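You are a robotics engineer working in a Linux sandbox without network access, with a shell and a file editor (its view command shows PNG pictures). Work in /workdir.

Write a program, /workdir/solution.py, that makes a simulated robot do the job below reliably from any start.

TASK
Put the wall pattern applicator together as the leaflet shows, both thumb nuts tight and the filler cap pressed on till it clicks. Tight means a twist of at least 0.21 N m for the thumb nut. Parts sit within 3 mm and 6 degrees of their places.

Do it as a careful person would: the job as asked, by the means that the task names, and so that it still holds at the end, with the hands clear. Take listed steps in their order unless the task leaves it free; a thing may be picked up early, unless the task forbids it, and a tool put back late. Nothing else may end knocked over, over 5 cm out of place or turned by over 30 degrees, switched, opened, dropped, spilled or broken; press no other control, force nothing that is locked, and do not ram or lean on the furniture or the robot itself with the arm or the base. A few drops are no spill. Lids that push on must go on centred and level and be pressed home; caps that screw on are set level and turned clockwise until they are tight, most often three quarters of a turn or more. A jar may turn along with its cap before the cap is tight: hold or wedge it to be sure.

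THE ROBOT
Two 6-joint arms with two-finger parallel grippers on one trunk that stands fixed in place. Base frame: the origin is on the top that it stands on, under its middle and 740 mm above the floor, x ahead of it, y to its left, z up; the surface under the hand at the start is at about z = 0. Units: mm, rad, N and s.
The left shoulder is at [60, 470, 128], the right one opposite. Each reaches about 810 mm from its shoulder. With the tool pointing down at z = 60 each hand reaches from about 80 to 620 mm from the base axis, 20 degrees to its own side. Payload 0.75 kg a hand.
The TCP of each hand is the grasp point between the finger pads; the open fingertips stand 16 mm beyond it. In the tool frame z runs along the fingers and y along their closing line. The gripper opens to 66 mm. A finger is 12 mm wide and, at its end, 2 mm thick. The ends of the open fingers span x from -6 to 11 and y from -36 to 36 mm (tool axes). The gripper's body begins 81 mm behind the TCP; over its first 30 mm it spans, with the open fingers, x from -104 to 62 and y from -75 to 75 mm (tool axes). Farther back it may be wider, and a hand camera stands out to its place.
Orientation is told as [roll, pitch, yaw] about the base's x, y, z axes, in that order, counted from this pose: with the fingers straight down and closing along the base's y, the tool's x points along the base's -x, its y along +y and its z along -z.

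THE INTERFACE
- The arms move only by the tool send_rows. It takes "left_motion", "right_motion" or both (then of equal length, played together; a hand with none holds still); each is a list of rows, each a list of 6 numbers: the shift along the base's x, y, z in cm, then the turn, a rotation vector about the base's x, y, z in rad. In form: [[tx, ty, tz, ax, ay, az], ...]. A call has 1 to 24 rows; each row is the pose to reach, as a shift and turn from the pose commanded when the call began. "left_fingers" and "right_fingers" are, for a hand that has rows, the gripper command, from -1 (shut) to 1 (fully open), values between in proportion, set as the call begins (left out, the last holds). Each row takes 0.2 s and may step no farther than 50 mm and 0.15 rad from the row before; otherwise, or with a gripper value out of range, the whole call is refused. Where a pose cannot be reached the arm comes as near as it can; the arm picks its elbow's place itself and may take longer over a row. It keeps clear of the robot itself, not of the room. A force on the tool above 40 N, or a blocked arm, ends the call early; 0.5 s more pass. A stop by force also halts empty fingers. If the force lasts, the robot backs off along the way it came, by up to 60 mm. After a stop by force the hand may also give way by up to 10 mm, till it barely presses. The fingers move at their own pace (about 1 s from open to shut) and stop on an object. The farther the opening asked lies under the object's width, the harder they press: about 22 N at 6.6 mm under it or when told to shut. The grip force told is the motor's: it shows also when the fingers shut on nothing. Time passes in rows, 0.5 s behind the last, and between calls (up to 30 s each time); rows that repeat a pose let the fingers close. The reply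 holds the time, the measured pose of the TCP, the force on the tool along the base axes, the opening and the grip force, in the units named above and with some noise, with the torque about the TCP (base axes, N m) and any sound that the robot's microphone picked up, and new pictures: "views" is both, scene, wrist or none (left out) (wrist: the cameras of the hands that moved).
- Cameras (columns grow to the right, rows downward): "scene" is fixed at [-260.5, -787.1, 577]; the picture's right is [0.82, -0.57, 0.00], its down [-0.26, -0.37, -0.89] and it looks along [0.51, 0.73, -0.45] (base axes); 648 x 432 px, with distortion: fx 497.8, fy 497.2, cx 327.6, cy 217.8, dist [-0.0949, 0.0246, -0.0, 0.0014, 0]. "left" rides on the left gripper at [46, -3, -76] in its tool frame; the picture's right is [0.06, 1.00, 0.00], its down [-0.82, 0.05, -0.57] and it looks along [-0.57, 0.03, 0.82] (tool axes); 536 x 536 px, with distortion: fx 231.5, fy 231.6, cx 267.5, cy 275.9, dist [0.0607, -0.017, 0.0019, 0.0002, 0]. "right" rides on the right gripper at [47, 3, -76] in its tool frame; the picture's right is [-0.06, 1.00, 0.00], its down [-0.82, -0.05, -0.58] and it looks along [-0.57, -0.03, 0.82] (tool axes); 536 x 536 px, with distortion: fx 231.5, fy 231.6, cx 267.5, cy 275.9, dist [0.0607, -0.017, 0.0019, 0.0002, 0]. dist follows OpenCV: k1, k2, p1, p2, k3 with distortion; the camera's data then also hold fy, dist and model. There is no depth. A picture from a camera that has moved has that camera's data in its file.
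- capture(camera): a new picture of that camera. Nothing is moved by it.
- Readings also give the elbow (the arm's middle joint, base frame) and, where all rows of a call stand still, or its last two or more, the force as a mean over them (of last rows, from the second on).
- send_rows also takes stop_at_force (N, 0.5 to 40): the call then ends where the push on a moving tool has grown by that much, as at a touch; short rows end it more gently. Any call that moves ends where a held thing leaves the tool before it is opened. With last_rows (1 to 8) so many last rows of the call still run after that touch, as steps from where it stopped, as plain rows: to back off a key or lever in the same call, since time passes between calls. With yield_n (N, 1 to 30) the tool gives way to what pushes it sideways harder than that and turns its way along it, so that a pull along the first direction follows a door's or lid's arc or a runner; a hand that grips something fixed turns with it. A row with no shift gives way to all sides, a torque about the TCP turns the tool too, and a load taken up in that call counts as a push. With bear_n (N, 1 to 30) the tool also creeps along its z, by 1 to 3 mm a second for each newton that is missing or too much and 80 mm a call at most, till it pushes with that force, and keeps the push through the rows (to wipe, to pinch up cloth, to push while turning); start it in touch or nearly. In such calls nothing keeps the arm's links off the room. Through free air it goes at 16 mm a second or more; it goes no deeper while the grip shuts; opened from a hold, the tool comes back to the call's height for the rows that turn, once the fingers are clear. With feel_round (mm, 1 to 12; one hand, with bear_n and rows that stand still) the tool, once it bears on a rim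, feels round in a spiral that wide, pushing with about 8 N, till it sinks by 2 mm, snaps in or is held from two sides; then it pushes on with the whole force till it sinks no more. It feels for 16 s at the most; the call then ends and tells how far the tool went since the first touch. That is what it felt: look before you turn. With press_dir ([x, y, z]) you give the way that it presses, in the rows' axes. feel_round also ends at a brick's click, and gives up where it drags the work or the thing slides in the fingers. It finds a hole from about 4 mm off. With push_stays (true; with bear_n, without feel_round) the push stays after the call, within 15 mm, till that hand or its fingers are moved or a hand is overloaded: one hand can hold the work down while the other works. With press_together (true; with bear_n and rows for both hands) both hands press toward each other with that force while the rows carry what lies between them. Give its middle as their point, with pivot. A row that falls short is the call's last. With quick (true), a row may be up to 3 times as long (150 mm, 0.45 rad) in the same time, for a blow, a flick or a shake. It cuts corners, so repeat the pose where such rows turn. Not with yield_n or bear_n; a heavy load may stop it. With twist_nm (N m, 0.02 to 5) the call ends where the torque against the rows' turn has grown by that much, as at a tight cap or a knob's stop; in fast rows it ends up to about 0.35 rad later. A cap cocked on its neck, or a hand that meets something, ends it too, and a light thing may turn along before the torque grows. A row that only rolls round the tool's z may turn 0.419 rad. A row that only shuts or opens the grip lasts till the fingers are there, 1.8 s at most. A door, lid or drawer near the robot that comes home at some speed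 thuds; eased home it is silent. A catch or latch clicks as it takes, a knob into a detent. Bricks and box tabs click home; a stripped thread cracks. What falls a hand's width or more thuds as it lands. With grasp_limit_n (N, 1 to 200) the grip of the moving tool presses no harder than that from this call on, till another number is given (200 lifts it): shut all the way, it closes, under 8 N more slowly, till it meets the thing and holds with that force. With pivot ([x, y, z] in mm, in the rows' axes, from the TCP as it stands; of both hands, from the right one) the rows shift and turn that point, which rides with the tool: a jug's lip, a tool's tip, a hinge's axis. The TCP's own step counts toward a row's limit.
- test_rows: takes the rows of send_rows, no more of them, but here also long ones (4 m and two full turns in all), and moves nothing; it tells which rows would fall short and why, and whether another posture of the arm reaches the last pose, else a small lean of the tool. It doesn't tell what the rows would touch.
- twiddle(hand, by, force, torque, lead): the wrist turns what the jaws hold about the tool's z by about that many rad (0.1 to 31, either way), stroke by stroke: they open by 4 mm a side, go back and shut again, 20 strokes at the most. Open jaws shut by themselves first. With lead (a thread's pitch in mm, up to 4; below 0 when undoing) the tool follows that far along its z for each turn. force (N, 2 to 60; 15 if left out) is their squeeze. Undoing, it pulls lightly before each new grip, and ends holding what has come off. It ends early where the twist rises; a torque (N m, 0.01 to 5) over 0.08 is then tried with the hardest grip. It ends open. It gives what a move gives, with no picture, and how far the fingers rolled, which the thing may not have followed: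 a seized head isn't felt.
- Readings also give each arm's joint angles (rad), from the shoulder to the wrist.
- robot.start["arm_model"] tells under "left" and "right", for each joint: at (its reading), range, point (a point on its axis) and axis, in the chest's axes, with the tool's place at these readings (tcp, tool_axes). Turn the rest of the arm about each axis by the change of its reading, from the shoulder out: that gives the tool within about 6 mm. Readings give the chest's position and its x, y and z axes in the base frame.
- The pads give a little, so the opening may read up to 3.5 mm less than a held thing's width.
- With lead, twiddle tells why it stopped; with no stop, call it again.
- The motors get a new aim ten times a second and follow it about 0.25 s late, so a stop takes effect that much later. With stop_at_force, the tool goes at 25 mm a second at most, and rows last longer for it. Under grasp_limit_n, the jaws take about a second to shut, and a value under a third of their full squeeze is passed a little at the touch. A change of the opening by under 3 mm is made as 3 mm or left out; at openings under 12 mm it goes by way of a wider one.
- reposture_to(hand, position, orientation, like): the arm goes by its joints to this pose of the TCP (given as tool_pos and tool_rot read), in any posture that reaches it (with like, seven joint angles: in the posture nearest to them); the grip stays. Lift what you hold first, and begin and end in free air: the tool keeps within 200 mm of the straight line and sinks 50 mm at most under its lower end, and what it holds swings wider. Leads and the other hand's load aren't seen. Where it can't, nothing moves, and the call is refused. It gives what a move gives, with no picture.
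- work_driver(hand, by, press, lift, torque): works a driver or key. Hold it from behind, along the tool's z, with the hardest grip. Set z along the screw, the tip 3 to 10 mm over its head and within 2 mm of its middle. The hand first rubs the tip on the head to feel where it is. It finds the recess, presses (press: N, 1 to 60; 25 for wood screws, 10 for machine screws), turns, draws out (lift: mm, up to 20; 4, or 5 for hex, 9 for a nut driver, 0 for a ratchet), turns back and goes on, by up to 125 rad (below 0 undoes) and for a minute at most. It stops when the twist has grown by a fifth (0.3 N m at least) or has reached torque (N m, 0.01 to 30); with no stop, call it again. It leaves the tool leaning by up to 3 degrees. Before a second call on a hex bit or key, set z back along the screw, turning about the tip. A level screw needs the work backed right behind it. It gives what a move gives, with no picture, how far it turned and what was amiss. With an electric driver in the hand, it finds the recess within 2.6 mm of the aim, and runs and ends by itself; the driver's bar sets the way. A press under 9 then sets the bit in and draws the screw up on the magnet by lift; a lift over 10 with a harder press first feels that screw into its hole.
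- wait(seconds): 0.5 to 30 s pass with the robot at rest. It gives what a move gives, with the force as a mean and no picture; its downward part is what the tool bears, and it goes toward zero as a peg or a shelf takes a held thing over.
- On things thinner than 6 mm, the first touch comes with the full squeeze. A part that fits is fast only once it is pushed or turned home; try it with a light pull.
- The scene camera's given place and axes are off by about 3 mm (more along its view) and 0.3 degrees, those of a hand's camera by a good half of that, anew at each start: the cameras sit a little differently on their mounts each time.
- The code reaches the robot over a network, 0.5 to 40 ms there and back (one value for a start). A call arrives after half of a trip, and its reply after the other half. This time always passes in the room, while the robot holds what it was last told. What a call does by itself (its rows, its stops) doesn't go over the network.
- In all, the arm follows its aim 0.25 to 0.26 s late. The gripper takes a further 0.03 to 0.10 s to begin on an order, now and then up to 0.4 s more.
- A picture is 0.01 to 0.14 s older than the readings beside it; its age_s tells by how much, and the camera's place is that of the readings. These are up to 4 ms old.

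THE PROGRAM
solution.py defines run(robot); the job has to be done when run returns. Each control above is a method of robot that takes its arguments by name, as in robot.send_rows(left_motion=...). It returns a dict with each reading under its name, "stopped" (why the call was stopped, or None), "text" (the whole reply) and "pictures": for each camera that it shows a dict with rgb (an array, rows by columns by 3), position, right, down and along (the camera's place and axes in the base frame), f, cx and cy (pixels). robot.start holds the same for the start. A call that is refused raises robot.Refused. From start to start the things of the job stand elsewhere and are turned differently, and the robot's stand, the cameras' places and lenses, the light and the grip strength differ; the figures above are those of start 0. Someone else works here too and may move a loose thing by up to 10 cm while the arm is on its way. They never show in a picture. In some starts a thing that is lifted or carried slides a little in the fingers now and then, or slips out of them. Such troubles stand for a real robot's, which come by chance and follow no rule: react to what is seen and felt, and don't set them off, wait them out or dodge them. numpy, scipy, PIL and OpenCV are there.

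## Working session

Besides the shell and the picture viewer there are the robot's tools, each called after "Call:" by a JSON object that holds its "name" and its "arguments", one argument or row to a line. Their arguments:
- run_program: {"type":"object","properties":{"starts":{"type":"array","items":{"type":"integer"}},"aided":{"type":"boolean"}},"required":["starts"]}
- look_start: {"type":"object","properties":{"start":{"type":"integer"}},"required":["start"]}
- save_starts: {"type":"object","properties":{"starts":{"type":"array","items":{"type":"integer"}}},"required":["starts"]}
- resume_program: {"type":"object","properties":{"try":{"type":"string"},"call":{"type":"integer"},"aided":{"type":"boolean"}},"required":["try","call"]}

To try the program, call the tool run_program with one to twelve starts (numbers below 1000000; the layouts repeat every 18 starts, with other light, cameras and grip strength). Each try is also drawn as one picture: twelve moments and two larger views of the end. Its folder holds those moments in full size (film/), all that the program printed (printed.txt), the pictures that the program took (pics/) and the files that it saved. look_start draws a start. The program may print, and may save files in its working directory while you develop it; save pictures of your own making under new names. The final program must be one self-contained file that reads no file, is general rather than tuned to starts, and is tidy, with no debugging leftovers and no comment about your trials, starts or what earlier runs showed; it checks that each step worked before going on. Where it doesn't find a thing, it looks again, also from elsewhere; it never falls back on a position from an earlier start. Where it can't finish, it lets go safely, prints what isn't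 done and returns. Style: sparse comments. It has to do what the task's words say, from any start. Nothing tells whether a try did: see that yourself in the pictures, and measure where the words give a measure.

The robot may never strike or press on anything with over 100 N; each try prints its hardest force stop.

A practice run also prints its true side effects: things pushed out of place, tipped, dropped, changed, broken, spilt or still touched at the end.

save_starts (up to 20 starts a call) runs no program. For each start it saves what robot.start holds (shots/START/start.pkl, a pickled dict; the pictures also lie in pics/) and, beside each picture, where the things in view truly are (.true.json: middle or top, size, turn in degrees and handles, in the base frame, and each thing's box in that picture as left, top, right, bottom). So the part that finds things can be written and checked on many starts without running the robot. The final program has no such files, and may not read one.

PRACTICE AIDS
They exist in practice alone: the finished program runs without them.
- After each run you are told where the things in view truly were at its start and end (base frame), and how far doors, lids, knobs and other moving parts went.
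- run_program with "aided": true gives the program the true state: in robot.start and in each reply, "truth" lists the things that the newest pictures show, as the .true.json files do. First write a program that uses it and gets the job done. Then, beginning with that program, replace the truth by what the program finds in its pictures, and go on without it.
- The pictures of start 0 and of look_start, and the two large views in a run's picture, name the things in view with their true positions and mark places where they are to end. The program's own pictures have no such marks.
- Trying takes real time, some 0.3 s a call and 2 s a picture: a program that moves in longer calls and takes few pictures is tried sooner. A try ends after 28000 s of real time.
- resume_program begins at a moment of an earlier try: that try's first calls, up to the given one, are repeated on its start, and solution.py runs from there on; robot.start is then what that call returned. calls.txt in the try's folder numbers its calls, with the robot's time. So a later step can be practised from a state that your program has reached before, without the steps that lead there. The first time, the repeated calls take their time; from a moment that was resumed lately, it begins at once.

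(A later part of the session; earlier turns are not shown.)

View /workdir/v/a.png

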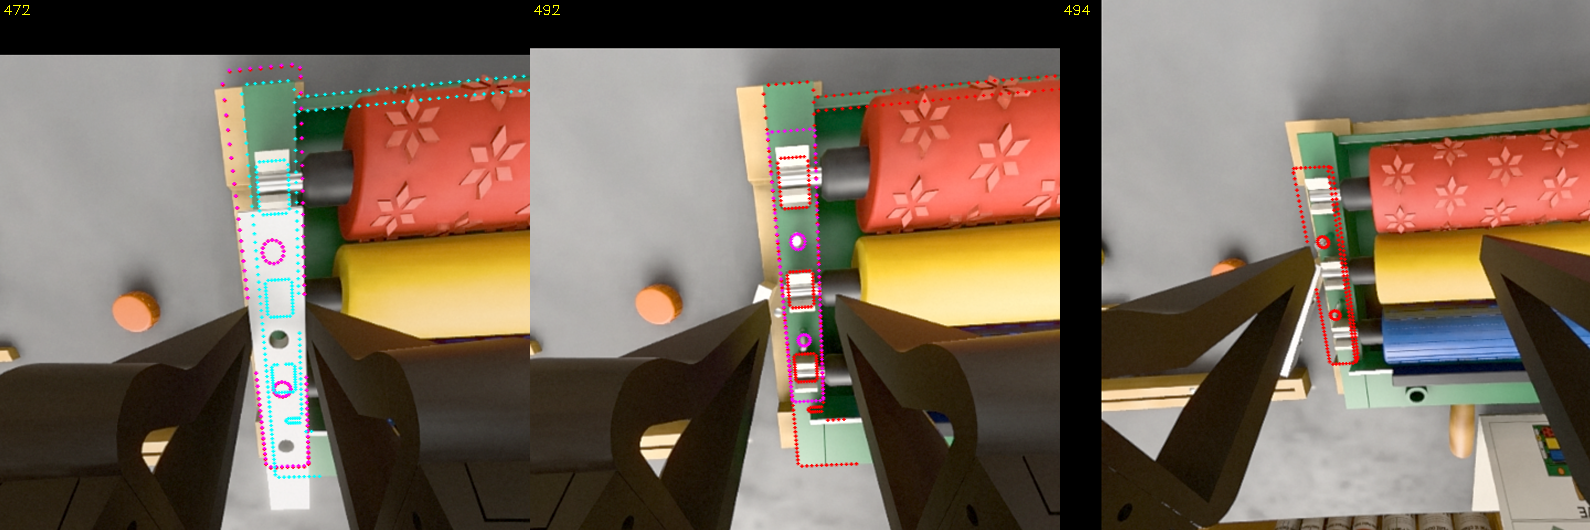

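```bash
cd /workdir && ls && wc -l p/*.py && cat p/7_job2.py
```

```text
a1.py
a2.py
a3.py
a4.py
a5.py
a6.py
base0.py
build.py
c10.py
c11.py
c12.py
c2.py
c3.py
c4.py
c5.py
c6.py
c7.py
c8.py
c9.py
cache.py
cal.py
cam_004_start0.pkl
cam_006_start0.pkl
cam_006_start13.pkl
dev0.py
dev1.py
dev2.py
dev3.py
dev_a.py
dev_b.py
dev_c.py
dev_d.py
dev_h.py
dev_m.py
dev_n.py
dev_s.py
dev_state.py
dev_t.py
e1.py
e2.py
e3.py
e4.py
e5.py
e6.py
en.py
eng.py
fs.py
lg.py
logs.py
lr.py
m10.py
m11.py
m12.py
m13.py
m14.py
m15.py
m16.py
m17.py
m18.py
m19.py
m20.py
m21.py
m22.py
m23.py
m24.py
m25.py
m26.py
m27.py
m28.py
m29.py
m3.py
m30.py
m31.py
m32.py
m33.py
m34.py
m35.py
m36.py
m37.py
m38.py
m39.py
m40.py
m9.py
mem.txt
mock.py
mock2.py
mont.py
mp.py
nb.py
nh.py
off.py
old
p
p_v1
p_v2
pics
pl.py
plot.py
rl.py
rp.py
runs
sag.py
sh.py
shots
sight_014_start0.pkl
sk.py
sk2.py
sk3.py
sk4.py
solution.py
src.py
st.py
start0
state.py
stk.py
sub.py
t1.py
t2.py
t3.py
t4.py
t5.py
t6.py
t7.py
t8.py
t9.py
th.py
top.py
tx.py
v
z.py
  142 p/0_base.py
  215 p/1_arm.py
  345 p/2_view.py
  111 p/3_parts.py
   99 p/4_calib.py
  194 p/5_plan.py
  144 p/6_find.py
  374 p/7_job.py
  418 p/7_job2.py
   17 p/8_run.py
 2059 total

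    # ---- handling

    def sight(self, arm, part, tool):
        """Measures the part from two places on the way down to it."""
        sides = ((50, 30), (50, -30), (50, 0)) if part.kind.long else ((0, 60), (0, -60), (50, 0), (-50, 0))
        aside = [shift(z=65) @ tool @ shift(x, y, -back) for back in (15, 60) for x, y in (*sides, (0, 0))]
        above = [shift(z=z) @ tool @ shift(z=-back) for z, back in ((35, 0), (30, 15), (50, 0), (50, 30))]
        self.goal, views = (arm, tool), []

        def masked(M):
            points = apply(inv(M) @ part.pose, part.shape.cloud)
            return hidden(finger_solids(66), arm.mount[:3, 3], points, 2).mean() > 0.3

        for poses, least in (aside, 15), (above, 6):
            for M in sorted((M for M in poses if arm.reaches(M) and room(M, 66, self.things()) > least), key=masked)[:3]:
                with suppress(Trouble):
                    self.travel(arm, M, opening=66)
                    views.append(arm.look())
                    break
        if not views:
            self.doubt(part)
            raise Trouble("there is no room for the hand")
        blinds = self.blinds(part)
        found = measure(part, views, blinds)
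        fits = [fit(part.shape, found.pose, [view], [0.7] * 3 + [0.01] * 3, (3, 2, 1.5), blinds) for view in views]
        scores = [found.score for found in fits]
        trace_log("pick", part, views[-1], found, log(inv(part.pose) @ found.pose))
        trace_log("last", np.array(scores), fits[-1].pose[:3, 3] - found.pose[:3, 3], found.pose[:3, 3], truth_near(apply(found.pose, part.shape.middle)))
        if min(scores) < 0.4 or np.mean(scores) < (0.5 if part.kind is NUT else 0.55):
            self.doubt(part)
            raise Trouble("it is not where it was")
        part.pose = min((fits[-1].pose @ twin for twin in part.kind.twins), key=lambda M: apart(M, part.pose)[1])

    def doubt(self, part):
        part.known = False
        self.letdowns.append((part.kind, part.pose))

    def pick(self, arm, part, hold, offered=False):
        tool, things, table = part.pose @ hold.pose, self.things(part), table_under(part, part.pose)
        self.goal, way = (arm, tool), way_out(tool)
        openings = [44] if offered else [min(66, hold.width + more) for more in (16, 12, 8)]
        opening = max(openings, key=lambda width: min(4, round(room(tool, width, things, table), 1)))
        above = min(24, (apply(part.pose, part.shape.cloud) @ way).max() - apply(tool, TIPS) @ way) + 3
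        arm.grip(opening)
        self.travel(arm, shift(*max(28, above + 14) * way) @ tool)
        slop = 20 * max(0, 1.2 - arm.q[2])  # a stretched arm comes to rest less exactly
        above = 22 if offered else above + slop if slop or opening < hold.width + 16 else 12
        arm.line(shift(*(above + 5) * way) @ tool, 10)
        miss = arm.align(shift(*above * way) @ tool, PADS, 0.8)
        edgewise = hold.width > 40 and part.kind is WIPER  # the thin blade is caught only with the tips on the table
        arm.slide(-(above + miss @ way - 2) * way)

        def lag():
            return (apply(arm.tool(), PADS) - apply(tool, PADS)) @ way

        for _ in range(4):
            if (edgewise or lag() > 1.2) and not arm.meets(way):
                arm.slide(-(2 if edgewise else min(lag(), 2.5)) * way)
        trace_log("down", lag(), arm.force @ way)
        if lag() > 4 and not edgewise:
            raise Trouble("the fingers do not get down to it")
        if edgewise or arm.meets(way):
            arm.relax()
        arm.grip(0)
        trace_log("gripped", arm.width, arm.squeeze, log(inv(tool) @ arm.tool()), arm.force)
        if not hold.width - 4 < arm.width < hold.width + 2:
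            arm.grip(opening)
            self.doubt(part)
            raise Trouble("the grip missed")
        slip = log(shift(*-PADS) @ inv(arm.tool()) @ tool @ shift(*PADS)) * [1, 0, not edgewise, 0, 1, 0]
        arm.load, arm.hold, arm.origin = part, hold, part.pose
        arm.held = shift(*PADS) @ exp(slip) @ shift(*-PADS) @ inv(hold.pose)

    def see_load(self, arm, view):
        """Measures how the part sits in the fingers; it may have slid down a little."""
        part, across, up = arm.load, view.tool[:3, 1], way_out(view.tool)
        pads = shift(*apply(view.tool, (2, 0, 11)))
        pads[:3, :3] = np.c_[np.cross(across, up), across, up]
        options = dict(blinds=moved(FRAME.solids, self.frame), axes=pads)
        guess = view.tool @ arm.held
        found = fit(part.shape, guess, [view], [0.4, 0.2, 0.4, 0.006, 0.015, 0.006], (3, 2, 1.5), **options)
        if found.score < 0.8 or part.kind.long:
            aside, swing = ((0,), 0.04) if part.kind.long else ((-2.5, 0, 2.5), 0.07)
            slides = [pads @ shift(x, 0, z) @ turn(k * swing * Y) @ inv(pads) @ guess
                      for x in aside for z in (2, 0, -2.5, -5) for k in (-1, 0, 1)]
            other = best_fit(part.shape, slides, [view], [0.3 * len(aside), 0.2, 1.5, 0.006, 0.04, 0.006], **options)
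            trace_log("slide?", part, view, other, log(inv(pads) @ other.pose @ inv(guess) @ pads))
            if other.score > found.score + 0.1 and evidence(other) > evidence(found):
                found = other
        trace_log("load", part, view, found, log(inv(pads) @ found.pose @ inv(guess) @ pads))
        arm.held = inv(view.tool) @ found.pose
        part.pose = found.pose

    def see_frame(self, view):
        found = fit(FRAME, self.frame, [view], [1.5, 1.5, 1.5, 0.004, 0.004, 0.004], blinds=self.blinds(FRAME),
                    axes=placed(np.eye(4), view.tool[:3, 3]))
        trace_log("frame", None, view, found, log(inv(view.tool) @ found.pose @ inv(self.frame) @ view.tool))
        return found.pose

    def release(self, arm, gap):
        arm.load = None
        for _ in range(2):
            with suppress(Trouble):
                arm.grip(max(arm.width, arm.hold.width + gap))
                return arm.withdraw(30)

    def let_down(self, arm, ground):
        """Lowers the load until something bears it, at that level or below, and lets go."""
        part = arm.load
        for _ in range(160):
            before = part.pose[2, 3]
            arm.slide(-2.5 * Z)
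            bottom = apply(part.pose, part.shape.cloud)[:, 2].min()
            if bottom < -7 or before - part.pose[2, 3] < 1.2 and (bottom < ground or arm.force[2] > 14):
                trace_log("put", bottom, arm.force)
                arm.relax()
                return self.release(arm, 12)
        raise Trouble("nothing bears it")

    def put_down(self, arm, pose):
        part = arm.load
        self.goal = arm, pose @ inv(arm.held)
        self.travel(arm, shift(z=20) @ pose @ inv(arm.held))
        self.see_load(arm, arm.look())
        arm.line(shift(z=8) @ pose @ inv(arm.held), 10)
        self.let_down(arm, apply(pose, part.shape.cloud)[:, 2].min() + 4)
        part.pose = placed(pose, (*part.pose[:2, 3], pose[2, 3]))

    def hand_over(self, giver, pose, taker, hold):
        part = giver.load
        self.goal = giver, pose @ inv(giver.held)
        self.travel(giver, pose @ inv(giver.held))
        self.see_load(giver, giver.look())
        tool = part.pose @ hold.pose
        self.goal = taker, tool
        self.travel(taker, tool @ shift(30, 0, -90), opening=66)
        views = [taker.look()]
        taker.line(tool @ shift(z=-35))
        views.append(taker.look())
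        guesses = [part.pose @ shift(x, y, z) for x, y, z in itertools.product((-4, 0, 4), (-4, 0, 4), (-2, 2))]
        found = best_fit(part.shape, guesses, views, [4, 4, 2, 0.03, 0.1, 0.03], axes=part.pose @ shift(z=30),
                         blinds=moved(finger_solids(giver.width), giver.tool()))
        trace_log("offered", part, views[-1], found, log(inv(part.pose) @ found.pose))
        trace_log("true", part.middle, truth_near(part.middle))
        if found.score > 0.5:
            part.pose = found.pose
        self.pick(taker, part, hold, offered=True)
        giver.load = taker.origin = None
        giver.grip(66)
        giver.withdraw(60, -giver.tool()[:3, 2])
        taker.withdraw(30)

    def fetch(self, part, seat):
        """Takes the part in a grip that suits its seat; returns the arm and the seat as turned for that grip."""
        puts = self.moves(part.kind.grips, [self.frame @ seat @ twin for twin in part.kind.twins])
        sighted, relays, daring = [], 0, self.daring
        for _ in range(16):
            if not part.known:
                self.seek(part)
            for self.daring in range(daring, 5, 2):
                move, put = self.plan(part, puts, relays)
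                if move:
                    break
            if move is None and sighted:
                self.doubt(part)
                raise Trouble("there is no way to hold it")
            arm, tool = (move.arm, part.pose @ move.hold.pose) if move else self.overlook(part)
            trace_log("plan", part.kind.name, move is put, arm.side, tool[2, :3], *([move.cost, move.end[:3, 3], move.end[2, :3]] if move else []))
            gaps = [apart(M, tool) if other is arm else (np.inf, 0) for other, M in sighted]
            if not gaps or gaps[-1][0] > 25 or gaps[-1][1] > 0.6:
                before = part.pose
                self.sight(arm, part, tool)
                sighted.append((arm, tool))
                # what is measured depends a little on the posture, so a move that comes up again is kept
                again = any(distance < 50 and angle < 0.2 for distance, angle in gaps[:-1])
                if not (move and again and apart(before, part.pose)[1] < 0.25):
                    continue
            self.pick(arm, part, move.hold)
            arm.withdraw(25)
            if put is None:
                self.put_down(arm, move.end)
                sighted, relays = [], relays + 1
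                continue
            if put is not move:
                self.hand_over(arm, move.end, put.arm, put.hold)
            return put.arm, inv(self.frame) @ put.end
        raise Trouble("there is no way to bring it")

    # ---- putting parts in

    def line_up(self, arm, seat):
        """Brings the load above its seat and returns that seat as seen from there."""
        height = arm.load.kind.entry
        self.goal = arm, self.frame @ seat @ inv(arm.held)
        self.travel(arm, shift(z=height + 14) @ self.frame @ seat @ inv(arm.held))
        view = arm.look()
        self.see_load(arm, view)
        goal = self.see_frame(view) @ seat
        arm.line(shift(z=height + 7) @ goal @ inv(arm.held), 10)
        return goal

    def insert(self, arm, seat):
        """Gets the load started in its seat and returns where that seat is."""
        part, entry = arm.load, arm.load.kind.entry

        def entered():
            trace_log("entered", log(inv(goal) @ part.pose) * [1, 1, 1, 57, 57, 57], arm.force)
            off = (inv(goal) @ part.pose)[:3, 3]
            return arm.clicked or off[2] < entry - 2.8 and norm(off[:2]) < 7

        arm.clicked = False
        step = 3.5 if part.kind in ROLLERS else 1.3
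        for k, offset in enumerate([(0, 0), (0, 0), (0, step), (0, -step), (1.3, 0), (-1.3, 0)]):
            if k % 4 == 0:
                goal = self.line_up(arm, seat)
            miss = arm.align(goal @ shift(*offset, entry + 2.5) @ inv(arm.held), arm.held[:3, 3],
                             angle=min(0.02, 0.5 / part.shape.radius))
            trace_log("aligned", miss, log(inv(goal) @ part.pose)[3:] / DEG)
            arm.slide(-(7.5 + miss[2]) * Z)
            if entered():
                return goal
            arm.lower(3)
            if entered():
                return goal
            if part.kind in (WIPER, BAR) or k in (1, 5) and part.kind not in ROLLERS:
                arm.send([arm.command] * 2, bear_n=6, feel_round=4, press_dir=[0, 0, -1])
                trace_log("felt", log(inv(goal) @ part.pose) * [1, 1, 1, 57, 57, 57], arm.force, say(arm))
                if entered():
                    return goal
            arm.line(shift(z=entry + 7) @ goal @ inv(arm.held), 10)
        raise Trouble("it does not go in")

    def rub(self, arm, goal, sway):
        """Moves the load to and fro along its length, so that an end that rests on the frame drops in."""
        start = shift(z=-2) @ goal @ inv(arm.held)
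        path = [arm.solve(shift(*k * sway / 3 * goal[:3, 1]) @ start, 0.07)
                for k in (0, 1, 2, 3, 3, 1, -1, -2, -3, -3, -1, 0, 0)]
        arm.follow([arm.q if q is None else q for q in path])
        trace_log("rubbed", log(inv(goal) @ arm.load.pose) * [1, 1, 1, 57, 57, 57], arm.force)

    def sink(self, arm, goal):
        part = arm.load

        def height():
            return part.pose[2, 3] - goal[2, 3] - part.kind.loose

        arm.lower(height())
        trace_log("sunk", log(inv(goal) @ part.pose) * [1, 1, 1, 57, 57, 57], arm.force)
        if part.kind in ROLLERS:
            self.rub(arm, goal, 3)
        for _ in range(2):
            if height() > 1.5:
                arm.lower(3)
                trace_log("more", log(inv(goal) @ part.pose) * [1, 1, 1, 57, 57, 57], arm.force)
        if height() > 2.5 and part.kind in (*ROLLERS, WIPER):
            self.rub(arm, goal, 7)
        arm.relax()

    def screw_down(self, arm, seat, goal):
        """Runs the nut down its stud stroke by stroke until it meets the bar, then tightens it."""
        nut, turned, stops = arm.load, 0, 0
        arm.lower(5)
        arm.load, nut.pose = None, goal
        while turned < 56 and stops < 3:
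            start, met = arm.q[5], False
            try:
                arm.roll(2.7 - SIDE[arm.side] * start, 0.4 if turned < 27 else 0.23, twist_nm=0.12)
            except Trouble:
                met = True
            turned, stops = turned + max(1, abs(arm.q[5] - start)), stops + met
            nut.fast = turned > 6
            trace_log("stroke", turned, apply(inv(goal) @ arm.tool(), TIPS), arm.width, met, arm.stopped)
            if met or turned < 6:
                arm.relax()
            for torque in (0.3, 0.3, 0.28, 0.25) if met else ():
                self.regrip(arm, nut, seat, goal, -1.0, 0)
                tight = arm.tighten(torque)
                trace_log("tight", torque, say(arm), apply(inv(goal) @ arm.tool(), TIPS), truth_near(nut.middle))
                if tight:
                    return
            self.regrip(arm, nut, seat, goal, -2.7, 2)
        nut.fast = stops > 0
        raise Trouble("the nut does not get tight" if nut.fast else "the nut does not take the thread")

    def regrip(self, arm, nut, seat, goal, wrist, within):
        """Lets go of the nut, winds the wrist back to that angle and grips it again, upright and centred."""
        width, centre = arm.hold.width, goal[:3, 3] + 24 * Z
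        for _ in range(3):
            with suppress(Trouble):
                if arm.width < width + 8:
                    arm.grip(width + 12)
                astray = norm(arm.tool()[:3, 3] - centre) > 5
                if astray:
                    arm.withdraw(25)
                arm.roll(wrist - SIDE[arm.side] * arm.q[5], 0.4, opening=width + 12)
                upright = placed(turn(np.cross(arm.tool()[:3, 2], -Z)) @ arm.tool(), centre)
                for z in (20, 4) if astray else ():
                    arm.line(shift(z=z) @ upright, 10)
                if astray or norm((apply(arm.tool(), TIPS) - centre)[:2]) > within:
                    arm.align(upright, PADS, 0.7)
                arm.grip(0)
                if arm.width > width - 4:
                    return
            self.release(arm, 12)
            self.locate(arm, nut, seat)
        raise Trouble("the fingers do not get hold of the nut")

    def press_home(self, arm, cap, seat):
        """Presses on the middle of the cap with the shut fingertips until it clicks."""
        for _ in range(4):
            if arm.clicked:
                break
            self.locate(arm, cap, seat)
            top = apply(cap.pose, (0, 0, 16))
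            tool = min((placed(outward(heading(arm, top), tilt * DEG), top) @ shift(*-FINGER[1])
                        for tilt in (15, 25, 35, 45)), key=lambda M: strain(arm, M) or np.inf)
            self.travel(arm, shift(z=20) @ tool, opening=0)
            with suppress(Trouble):
                arm.align(shift(z=5) @ tool, FINGER[1])
                arm.slide(-7 * Z)
                while not arm.clicked and arm.force[2] < 37 and apply(arm.tool(), FINGER[1])[2] > top[2] - 9:
                    arm.play([arm.aim() + arm.spring(FINGER[1], -4 * Z)] * 3)
                    trace_log("press", apply(arm.tool(), FINGER[1]) - top, arm.force, say(arm))
            with suppress(Trouble):
                arm.relax()
                arm.withdraw(35)
                arm.grip(66)
        cap.fast = arm.clicked
        if not cap.fast:
            raise Trouble("the cap does not click")

    def locate(self, arm, part, seat, within=12.0):
        """Looks, if need be from several sides, at a part in its seat; tells whether it is down within so many mm."""
        start, views, cloud = arm.tool(), [], part.shape.cloud
        blinds = self.blinds(part)
        tip = 0.07 * Y * (part.kind is WIPER) + 0.05 * X * (part.kind in ROLLERS)
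        for aside in 0, 45, -45:
            if aside:
                with suppress(Trouble):
                    self.travel(arm, shift(z=30) @ start @ shift(30 * part.kind.long, aside), opening=66)
            views.append(arm.look())
            if not aside:
                goal = self.see_frame(views[0]) @ seat
            guesses = [goal @ shift(z=z + 8) @ turn(k * tip) @ shift(z=-8)
                       for z in (0, 3, 6, 9) for k in ((0, -1, 1) if tip.any() else (0,))]
            found = best_fit(part.shape, guesses, views, [0.6, 0.6, 4, 0.03, 0.03, 0.02], blinds=blinds)
            height = (apply(found.pose, cloud) - apply(goal, cloud))[:, 2].max()
            trace_log("seen", part, views[-1], found, log(inv(goal) @ found.pose))
            if found.score > (0.7 if part.kind is WIPER and not aside else 0.5) and -4 < height < within:
                break
        trace_log("truth", truth_near(apply(goal, part.shape.middle)))
        part.pose = found.pose
        if found.score < 0.45:
            part.known = part.fast = False
            raise Trouble("it is not at its place")
        return height < within

    def seat(self, part, seat):
        arm, seat = self.fetch(part, seat)
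        goal = self.insert(arm, seat)
        if part.kind is NUT:
            self.screw_down(arm, seat, goal)
        else:
            with suppress(Trouble):
                self.sink(arm, goal)
        self.release(arm, 6)
        if part.kind is CAP:
            self.press_home(arm, part, seat)
        if not self.locate(arm, part, seat, 6 if part.kind.long else 3.5):
            raise Trouble("it is not all the way down")
        part.pose, part.seated = self.frame @ seat, True

    def mount(self, kind, seat):
        """Puts a part of that kind into the seat, trying again after a mishap."""
        point, self.snags = apply(self.frame @ seat, (0, 0, 0)), []
        for attempt in range(12):
            loose = [part for part in self.parts if part.kind is kind and not part.seated]
            part = min(loose, key=lambda part: (part.known, norm(part.middle - point) if part.known else 0))
            self.daring = min(4, max(0, attempt - 1))
            try:
                return self.seat(part, seat)
            except Trouble as trouble:
                trace_log("TROUBLE", kind.name, trouble)
                if attempt == 11 or part.fast:
                    raise
                self.snags.append(self.goal)
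                self.empty_hands()

    def empty_hands(self):
        """Backs the hands out and sets down what they hold."""
        for arm in sorted(self.arms, key=lambda arm: arm.load is not None):
            with suppress(Trouble):
                if not arm.parked:
                    arm.relax()
                    if not arm.load:
                        arm.grip(min(66, arm.width + 8))
                    if self.gap(arm, arm.tool(), self.things(arm.load)) < 15:
                        arm.withdraw(35)
            if arm.load:
                self.set_aside(arm)

    def set_aside(self, arm):
        """Sets the load down on free table, else where it came from, else right below."""
        part = arm.load
        rest = max(part.kind.rests, key=lambda M: -(M @ inv(arm.held))[2, 2] + 0.3 * M[2, 2])
        free, back = [M @ rest for M in self.places(part, rest)], [] if arm.origin is None else [arm.origin]
        for poses in (back, free) if part.kind in ROLLERS else (free, back):
            for move in self.some(part, (move for move in self.moves([arm.hold], poses) if move.arm is arm), 2):
                with suppress(Trouble):
                    if arm.load:
                        self.put_down(arm, move.end)
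        if arm.load:
            part.known = False
            with suppress(Trouble):
                self.let_down(arm, 4)
        if arm.load:
            raise Trouble("there is nowhere to set it down")
```

```bash
cd /workdir && cat p/8_run.py
```

```text
def run(robot):
    job, done = Job(robot), 0
    try:
        job.prepare()
        for kind, seat in STEPS:
            job.mount(kind, seat)
            done += 1
    except Trouble as trouble:
        print(f"Stopped: {trouble}. Not done:", ", ".join(kind.name for kind, _ in STEPS[done:]))
        with suppress(Trouble):
            job.empty_hands()
    for arm in job.arms:
        if job.frame is not None:
            with suppress(Trouble):
                job.park(arm)
```

```bash
cd /workdir && cat p/0_base.py p/1_arm.py
```

```text
"""Assembles the wall pattern applicator with two arms and their wrist cameras.

Lengths are in mm, angles in rad, poses are 4x4 matrices in the base frame.
"""
import copy
import itertools
import math
import re
from collections import namedtuple
from contextlib import suppress
from functools import cached_property, lru_cache

import cv2
import numpy as np
from scipy.optimize import least_squares
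from scipy.spatial import ConvexHull, KDTree
from scipy.spatial.transform import Rotation

X, Y, Z = np.eye(3)
DEG = math.pi / 180
norm = np.linalg.norm


class Trouble(Exception):
    """A step did not work out."""


# ---------------------------------------------------------------- poses

def shift(x=0.0, y=0.0, z=0.0):
    M = np.eye(4)
    M[:3, 3] = x, y, z
    return M


def turn(vector):
    M = np.eye(4)
    M[:3, :3] = cv2.Rodrigues(np.array(vector, float))[0]
    return M


def exp(d):
    M = turn(d[3:])
    M[:3, 3] = d[:3]
    return M


def log(M):
    return np.r_[M[:3, 3], Rotation.from_matrix(M[:3, :3]).as_rotvec()]


def inv(M):
    N = np.eye(4)
    N[:3, :3] = M[:3, :3].T
    N[:3, 3] = -M[:3, 3] @ M[:3, :3]
    return N


def apply(M, points):
    return np.asarray(points, float) @ M[:3, :3].T + M[:3, 3]


def placed(M, point):
    """The orientation of M at another point."""
    N = M.copy()
    N[:3, 3] = point
    return N


def apart(A, B):
    """Distance and angle between two poses."""
    cos = (np.sum(A[:3, :3] * B[:3, :3]) - 1) / 2
    return norm(A[:3, 3] - B[:3, 3]), math.acos(min(1, max(-1, cos)))


DOWN = turn(math.pi * Y)


# ---------------------------------------------------------------- kinematics

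SIDE = {"left": -1, "right": 1}
UPPER, FORE, HAND = math.hypot(59.5, 300), 300.0, 199.8
CRANK = math.atan2(59.5, 300)
LOW = np.array([-3.0, -1.75, 0.33, -2.9, 0.25, -2.97])
HIGH = np.array([3.0, 1.2, 3.03, 2.9, 2.15, 2.97])
STIFFNESS = np.array([43, 265, 190, 78, 37, 10.4])  # N m per rad


def shoulder(side):
    return np.array([60.0, -470.0 * SIDE[side], 128.0])


def forward(side, q):
    s = SIDE[side]
    return (shift(*shoulder(side)) @ turn(s * q[0] * Z) @ turn(q[1] * Y) @ shift(59.5, 0, 300)
            @ turn(q[2] * Y) @ shift(z=FORE) @ turn(s * q[3] * Z) @ turn(q[4] * Y)
            @ turn(s * q[5] * Z) @ shift(z=HAND))


def inverse(side, M):
    s = SIDE[side]
    x, y, z = M[:3, 3] - HAND * M[:3, 2] - shoulder(side)
    cos = (x * x + y * y + z * z - UPPER ** 2 - FORE ** 2) / (2 * UPPER * FORE)
    if abs(cos) > 1:
        return None
    bend, waist = math.acos(cos), math.atan2(y, x)
    lift = math.atan2(math.hypot(x, y), z) - math.atan2(FORE * math.sin(bend), UPPER + FORE * cos)
    ca, sa, cb, sb = math.cos(waist), math.sin(waist), math.cos(lift + bend), math.sin(lift + bend)
    W = np.array([[ca * cb, sa * cb, -sb], [-sa, ca, 0], [ca * sb, sa * sb, cb]]) @ M[:3, :3]
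    return np.array([s * waist, lift - CRANK, bend + CRANK, s * math.atan2(W[1, 2], W[0, 2]),
                     math.acos(min(1, max(-1, W[2, 2]))), s * math.atan2(W[2, 1], -W[2, 0])])


def levers(q):
    """How far the upper arm, the forearm and the hand each reach out."""
    pitch = q[1] + q[2]
    return np.array([UPPER * math.sin(q[1] + CRANK), FORE * math.sin(pitch),
                     HAND * (math.sin(pitch) * math.cos(q[4]) + math.cos(pitch) * math.cos(q[3]) * math.sin(q[4]))])


def sound(side, q):
    """Whether the elbow is still bent and the forearm keeps off the trunk."""
    foot, way = shoulder(side)[:2], np.array([math.cos(q[0]), SIDE[side] * math.sin(q[0])])
    return q[2] > 0.45 and norm(foot + min(-foot @ way, levers(q)[:2].sum()) * way) > 62


def ordinary(side, q):
    """Whether the hand hangs low and the joints keep away from where the robot would pick another posture."""
    tool = forward(side, q)
    return sound(side, q) and tool[2, 2] < -0.45 and tool[2, 3] < 420 and levers(q)[:2].sum() > 90


def sag(q):
    """How far each joint's aim has to lead it to bear the arm's weight."""
    upper, fore, hand = levers(q)
    return -1e-5 * np.array([0, 6.4 * upper + 2.9 * fore + 1.1 * hand, 3.6 * fore + 1.7 * hand, 0, 3.3 * hand, 0])


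def friction(q):
    """Half of each joint's dead band; it grows with the load on the joint."""
    upper, fore, _ = levers(q)
    return 1e-3 * np.array([5.2, 1.5 + 0.023 * max(upper + fore, 150), 1.3 + 0.026 * max(fore, 120), 2.5, 2.0, 3.0])


# ---------------------------------------------------------------- one arm

HOP = [(9, 2), (16, 6), (16, 6), (11, 3), (7, 0), (3, 0), (1, 0), (0, 0), (0, 0), (0, 0)]


def way_out(tool):
    """The most upward direction that runs along the pads; beside an arm's foot, back along the fingers."""
    if min(norm((tool[:3, 3] - shoulder(side))[:2]) for side in SIDE) < 148:
        return -tool[:3, 2]
    way = Z - tool[2, 1] * tool[:3, 1] - 0.01 * tool[:3, 2]
    return way / norm(way)


class Arm:
    """Moves one arm by its true, calibrated tool pose, making up for the joints' friction."""

    def __init__(self, robot, side):
        self.robot, self.side, self.clicked = robot, side, False
        self.read(robot.start)
        self.command = placed(DOWN, forward(side, self.q + sag(self.q))[:3, 3])
        self.checks = 2  # how many moves have borne out the commanded pose
        self.fix = np.zeros(15)  # joint offsets, base shift, flange error
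        self.sightings = []
        self.mount = inv(self.reading) @ camera_pose(robot.start["pictures"][side])
        self.load = self.hold = None  # the part in the fingers and how it was taken
        self.held = self.origin = None  # its pose in the tool's axes and where it came from
        self.parked = False

    def read(self, reply):
        side = self.side
        M = shift(*reply[side + "_tool_pos"])
        M[:3, :3] = Rotation.from_euler("xyz", reply[side + "_tool_rot"]).as_matrix()
        self.reading = M @ DOWN
        self.q = np.delete(reply[side + "_joint angles"], 2)
        finer = inverse(side, self.reading)
        if finer is not None and np.abs(finer - self.q).max() < 0.01:
            self.q = finer
        self.width = reply[side + "_gripper_width"]
        self.squeeze = reply[side + "_gripper_force"]
        self.force = np.array(reply[side + "_contact_force"])
        self.stopped, self.text = reply["stopped"], reply["text"]
        if heard := re.search("heard:.*(snap|click|pop)", self.text):
            self.clicked = heard[1] != "pop"

    def tool(self, q=None, fix=None):
        q = self.q if q is None else q
        fix = self.fix if fix is None else fix
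        return shift(*fix[6:9]) @ forward(self.side, q + fix[:6]) @ exp(fix[9:])

    def solve(self, M, slack=0.0):
        """Joint readings that put the tool at M, or None."""
        q = inverse(self.side, shift(*-self.fix[6:9]) @ M @ inv(exp(self.fix[9:])))
        if q is None:
            return None
        q -= self.fix[:6]
        return q if (q > LOW - slack).all() and (q < HIGH + slack).all() else None

    def reaches(self, M, slack=0.0):
        q = self.solve(M, slack)
        return q is not None and sound(self.side, q)

    def aim(self):
        aim = inverse(self.side, self.command)
        return self.q + sag(self.q) if aim is None else aim

    def send(self, poses, opening=None, **options):
        start, self.command = self.command, poses[-1]
        options[self.side + "_motion"] = [[float(v) for v in (*(M - start)[:3, 3] / 10, *log(M @ inv(start))[3:])]
                                          for M in poses]
        if opening is not None:
            options[self.side + "_fingers"] = float(np.clip(opening / 33 - 1, -1, 1))
        try:
            self.read(self.robot.send_rows(**options))
        except self.robot.Refused as refusal:
            self.command = start
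            raise Trouble(str(refusal)) from None
        short = self.stopped or "out of reach" in self.text
        if short or "feel_round" in options:
            self.rebase()
        if self.load:
            self.load.pose = self.load.last = self.tool() @ self.held
            if self.width < self.hold.width - 5 or "left the tool" in str(self.stopped):
                self.load.known, self.load = False, None
                raise Trouble("it slipped out of the fingers")
        if short and "feel_round" not in options:
            raise Trouble(self.stopped or "the arm fell short")

    def rebase(self):
        """Takes note that the robot now holds the arm where it is."""
        self.command, self.checks = forward(self.side, self.q + sag(self.q)), 1

    def play(self, aims, **options):
        """Sends the joints' aims as rows, with more rows between those that lie too far apart."""
        last, poses = self.aim(), []
        for aim in aims:
            distance, angle = apart(poses[-1] if poses else self.command, forward(self.side, aim))
            n = 1 + int(max(distance / 46, angle / 0.138))
            poses += [forward(self.side, last + (aim - last) * (k + 1) / n) for k in range(n)]
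            last = aim
        for k in range(0, len(poses), 24):
            self.send(poses[k:k + 24], **options)

    def relax(self, **options):
        self.play([self.q + sag(self.q)], **options)

    def follow(self, path, **options):
        """Runs through joint vectors, one a row, each joint's aim leading it by its friction."""
        start = mark = self.q
        way, aims = np.zeros(6), []
        lead = np.clip(self.aim() - start - sag(start), -friction(start), friction(start))
        for q in path:
            moving = np.abs(q - mark) > 2e-4
            way = np.where(moving, np.sign(q - mark), way)
            mark = np.where(moving, q, mark)
            lead = np.where(moving, way * friction(q), lead)
            aims.append(q + sag(q) + lead)
        self.play(aims, **options)
        slid = (way * (self.q - start) > 3e-4) | (np.abs(np.array(path) - start).max(0) > 0.02)
        self.checks += slid.sum() / 6
        self.command = forward(self.side, aims[-1] + slid * (self.q - path[-1]) / min(max(self.checks, 1), 6))

    def paced(self, way, step):
        """Samples way(0..1) into rows of at most step mm that ease out at the end."""
        ts = np.linspace(0, 1, 13)
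        poses = [self.tool(way(t)) for t in ts]
        gaps = [apart(a, b) for a, b in zip(poses, poses[1:])]
        run = np.r_[0, np.cumsum([max(d / step, a / 0.1) + 1e-9 for d, a in gaps])]
        ease = min(0.7, run[-1] / 2)
        marks = np.linspace(0, run[-1] - ease, math.ceil(run[-1] - ease) + 1)[1:]
        return [way(t) for t in np.interp([*marks, run[-1] - 0.3 * ease, run[-1], run[-1]], run, ts)]

    def straight(self, start, goal, step=30):
        twist = log(goal @ inv(start))[3:]
        slack = np.max([np.full(6, 0.06), LOW - self.q, self.q - HIGH], 0) + 0.01

        def way(t):
            q = self.solve(placed(turn(t * twist) @ start, (1 - t) * start[:3, 3] + t * goal[:3, 3]), slack)
            if q is None:
                raise Trouble("out of reach")
            return q
        return self.paced(way, step)

    def line(self, goal, step=30, **options):
        self.follow(self.straight(self.tool(), goal, step), **options)

    def arc(self, start, goal):
        return self.paced(lambda t: start + t * (goal - start), 36)

    def swing(self, q, **options):
        self.follow(self.arc(self.q, q), **options)

    def step(self, shifts, twist=(0, 0, 0), **options):
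        """Rows as plain shifts of the commanded pose."""
        turned = placed(turn(twist) @ self.command, self.command[:3, 3])
        self.send([shift(*move) @ turned for move in shifts], **options)

    def slide(self, move, **options):
        n = min(20, 1 + int(norm(move) / 2.5))
        self.step([move * min(1, (k + 1) / n) for k in range(n + 2)], **options)

    def meets(self, way=Z):
        """Whether something pushes the tool that way by more than the joints' friction."""
        return self.force @ way > 18

    def lower(self, distance):
        """Goes down in short steps and stops at a resistance."""
        n = math.ceil(distance / 3.5)
        for _ in range(n):
            if not self.meets():
                self.slide(-distance / n * Z)

    def align(self, goal, at=(0, 0, 0), within=0.5, angle=0.02, tries=6):
        """Corrects the pose by hops that always end the same way, which leaves the joints' friction the same."""
        side = turn(heading(self, goal[:3, 3]) * Z)[:3, 1]
        for k in range(tries):
            tool = self.tool()
            twist = log(goal @ inv(tool))[3:]
            miss = apply(goal, at) - apply(tool, at)
            if k and norm(miss * [1, 1, 0.3]) < within + 0.08 * k and (norm(twist) < angle or k > 3):
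                break
            twist *= norm(twist) > 0.8 * angle and k in (1, 3)
            move = (0.7 if k > 1 else 1) * miss - np.cross(twist, tool[:3, :3] @ at) + 3 * (k == 0) * Z
            self.step([move + up * Z + aside * side for up, aside in HOP], twist)
            if self.meets():
                raise Trouble("something is in the way")
        return apply(self.tool(), at) - apply(goal, at)

    def withdraw(self, distance, way=None):
        tool = self.tool()
        goal = shift(*distance * (way_out(tool) if way is None else way)) @ tool
        self.line(tool @ shift(z=-distance) if self.solve(goal, 0.07) is None else goal, 12)

    def roll(self, angle, pace, **options):
        """Turns about the tool's axis, clockwise as seen from the wrist for a positive angle."""
        n = max(1, math.ceil(abs(angle) / pace))
        self.send([self.command @ turn(angle * (k + 1) / n * Z) for k in range(n)], **options)

    def tighten(self, torque):
        """Twists what the fingers hold clockwise; tells whether it took that torque. The fingers end open."""
        self.read(self.robot.twiddle(hand=self.side, by=1.2, force=60, torque=torque, lead=1.0))
        self.rebase()
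        return "rose to the torque" in self.text

    def spring(self, at, force):
        """The change of the joints' aims that makes this point of the tool push with that force."""
        point = apply(self.tool(), at)
        return np.array([(apply(self.tool(self.q + 1e-4 * e), at) - point) @ force * 10 for e in np.eye(6)]) / STIFFNESS

    def grip(self, opening, **options):
        self.send([self.command], opening, **options)

    def look(self):
        return View(self, self.robot.capture(camera=self.side)["pictures"][self.side])
```

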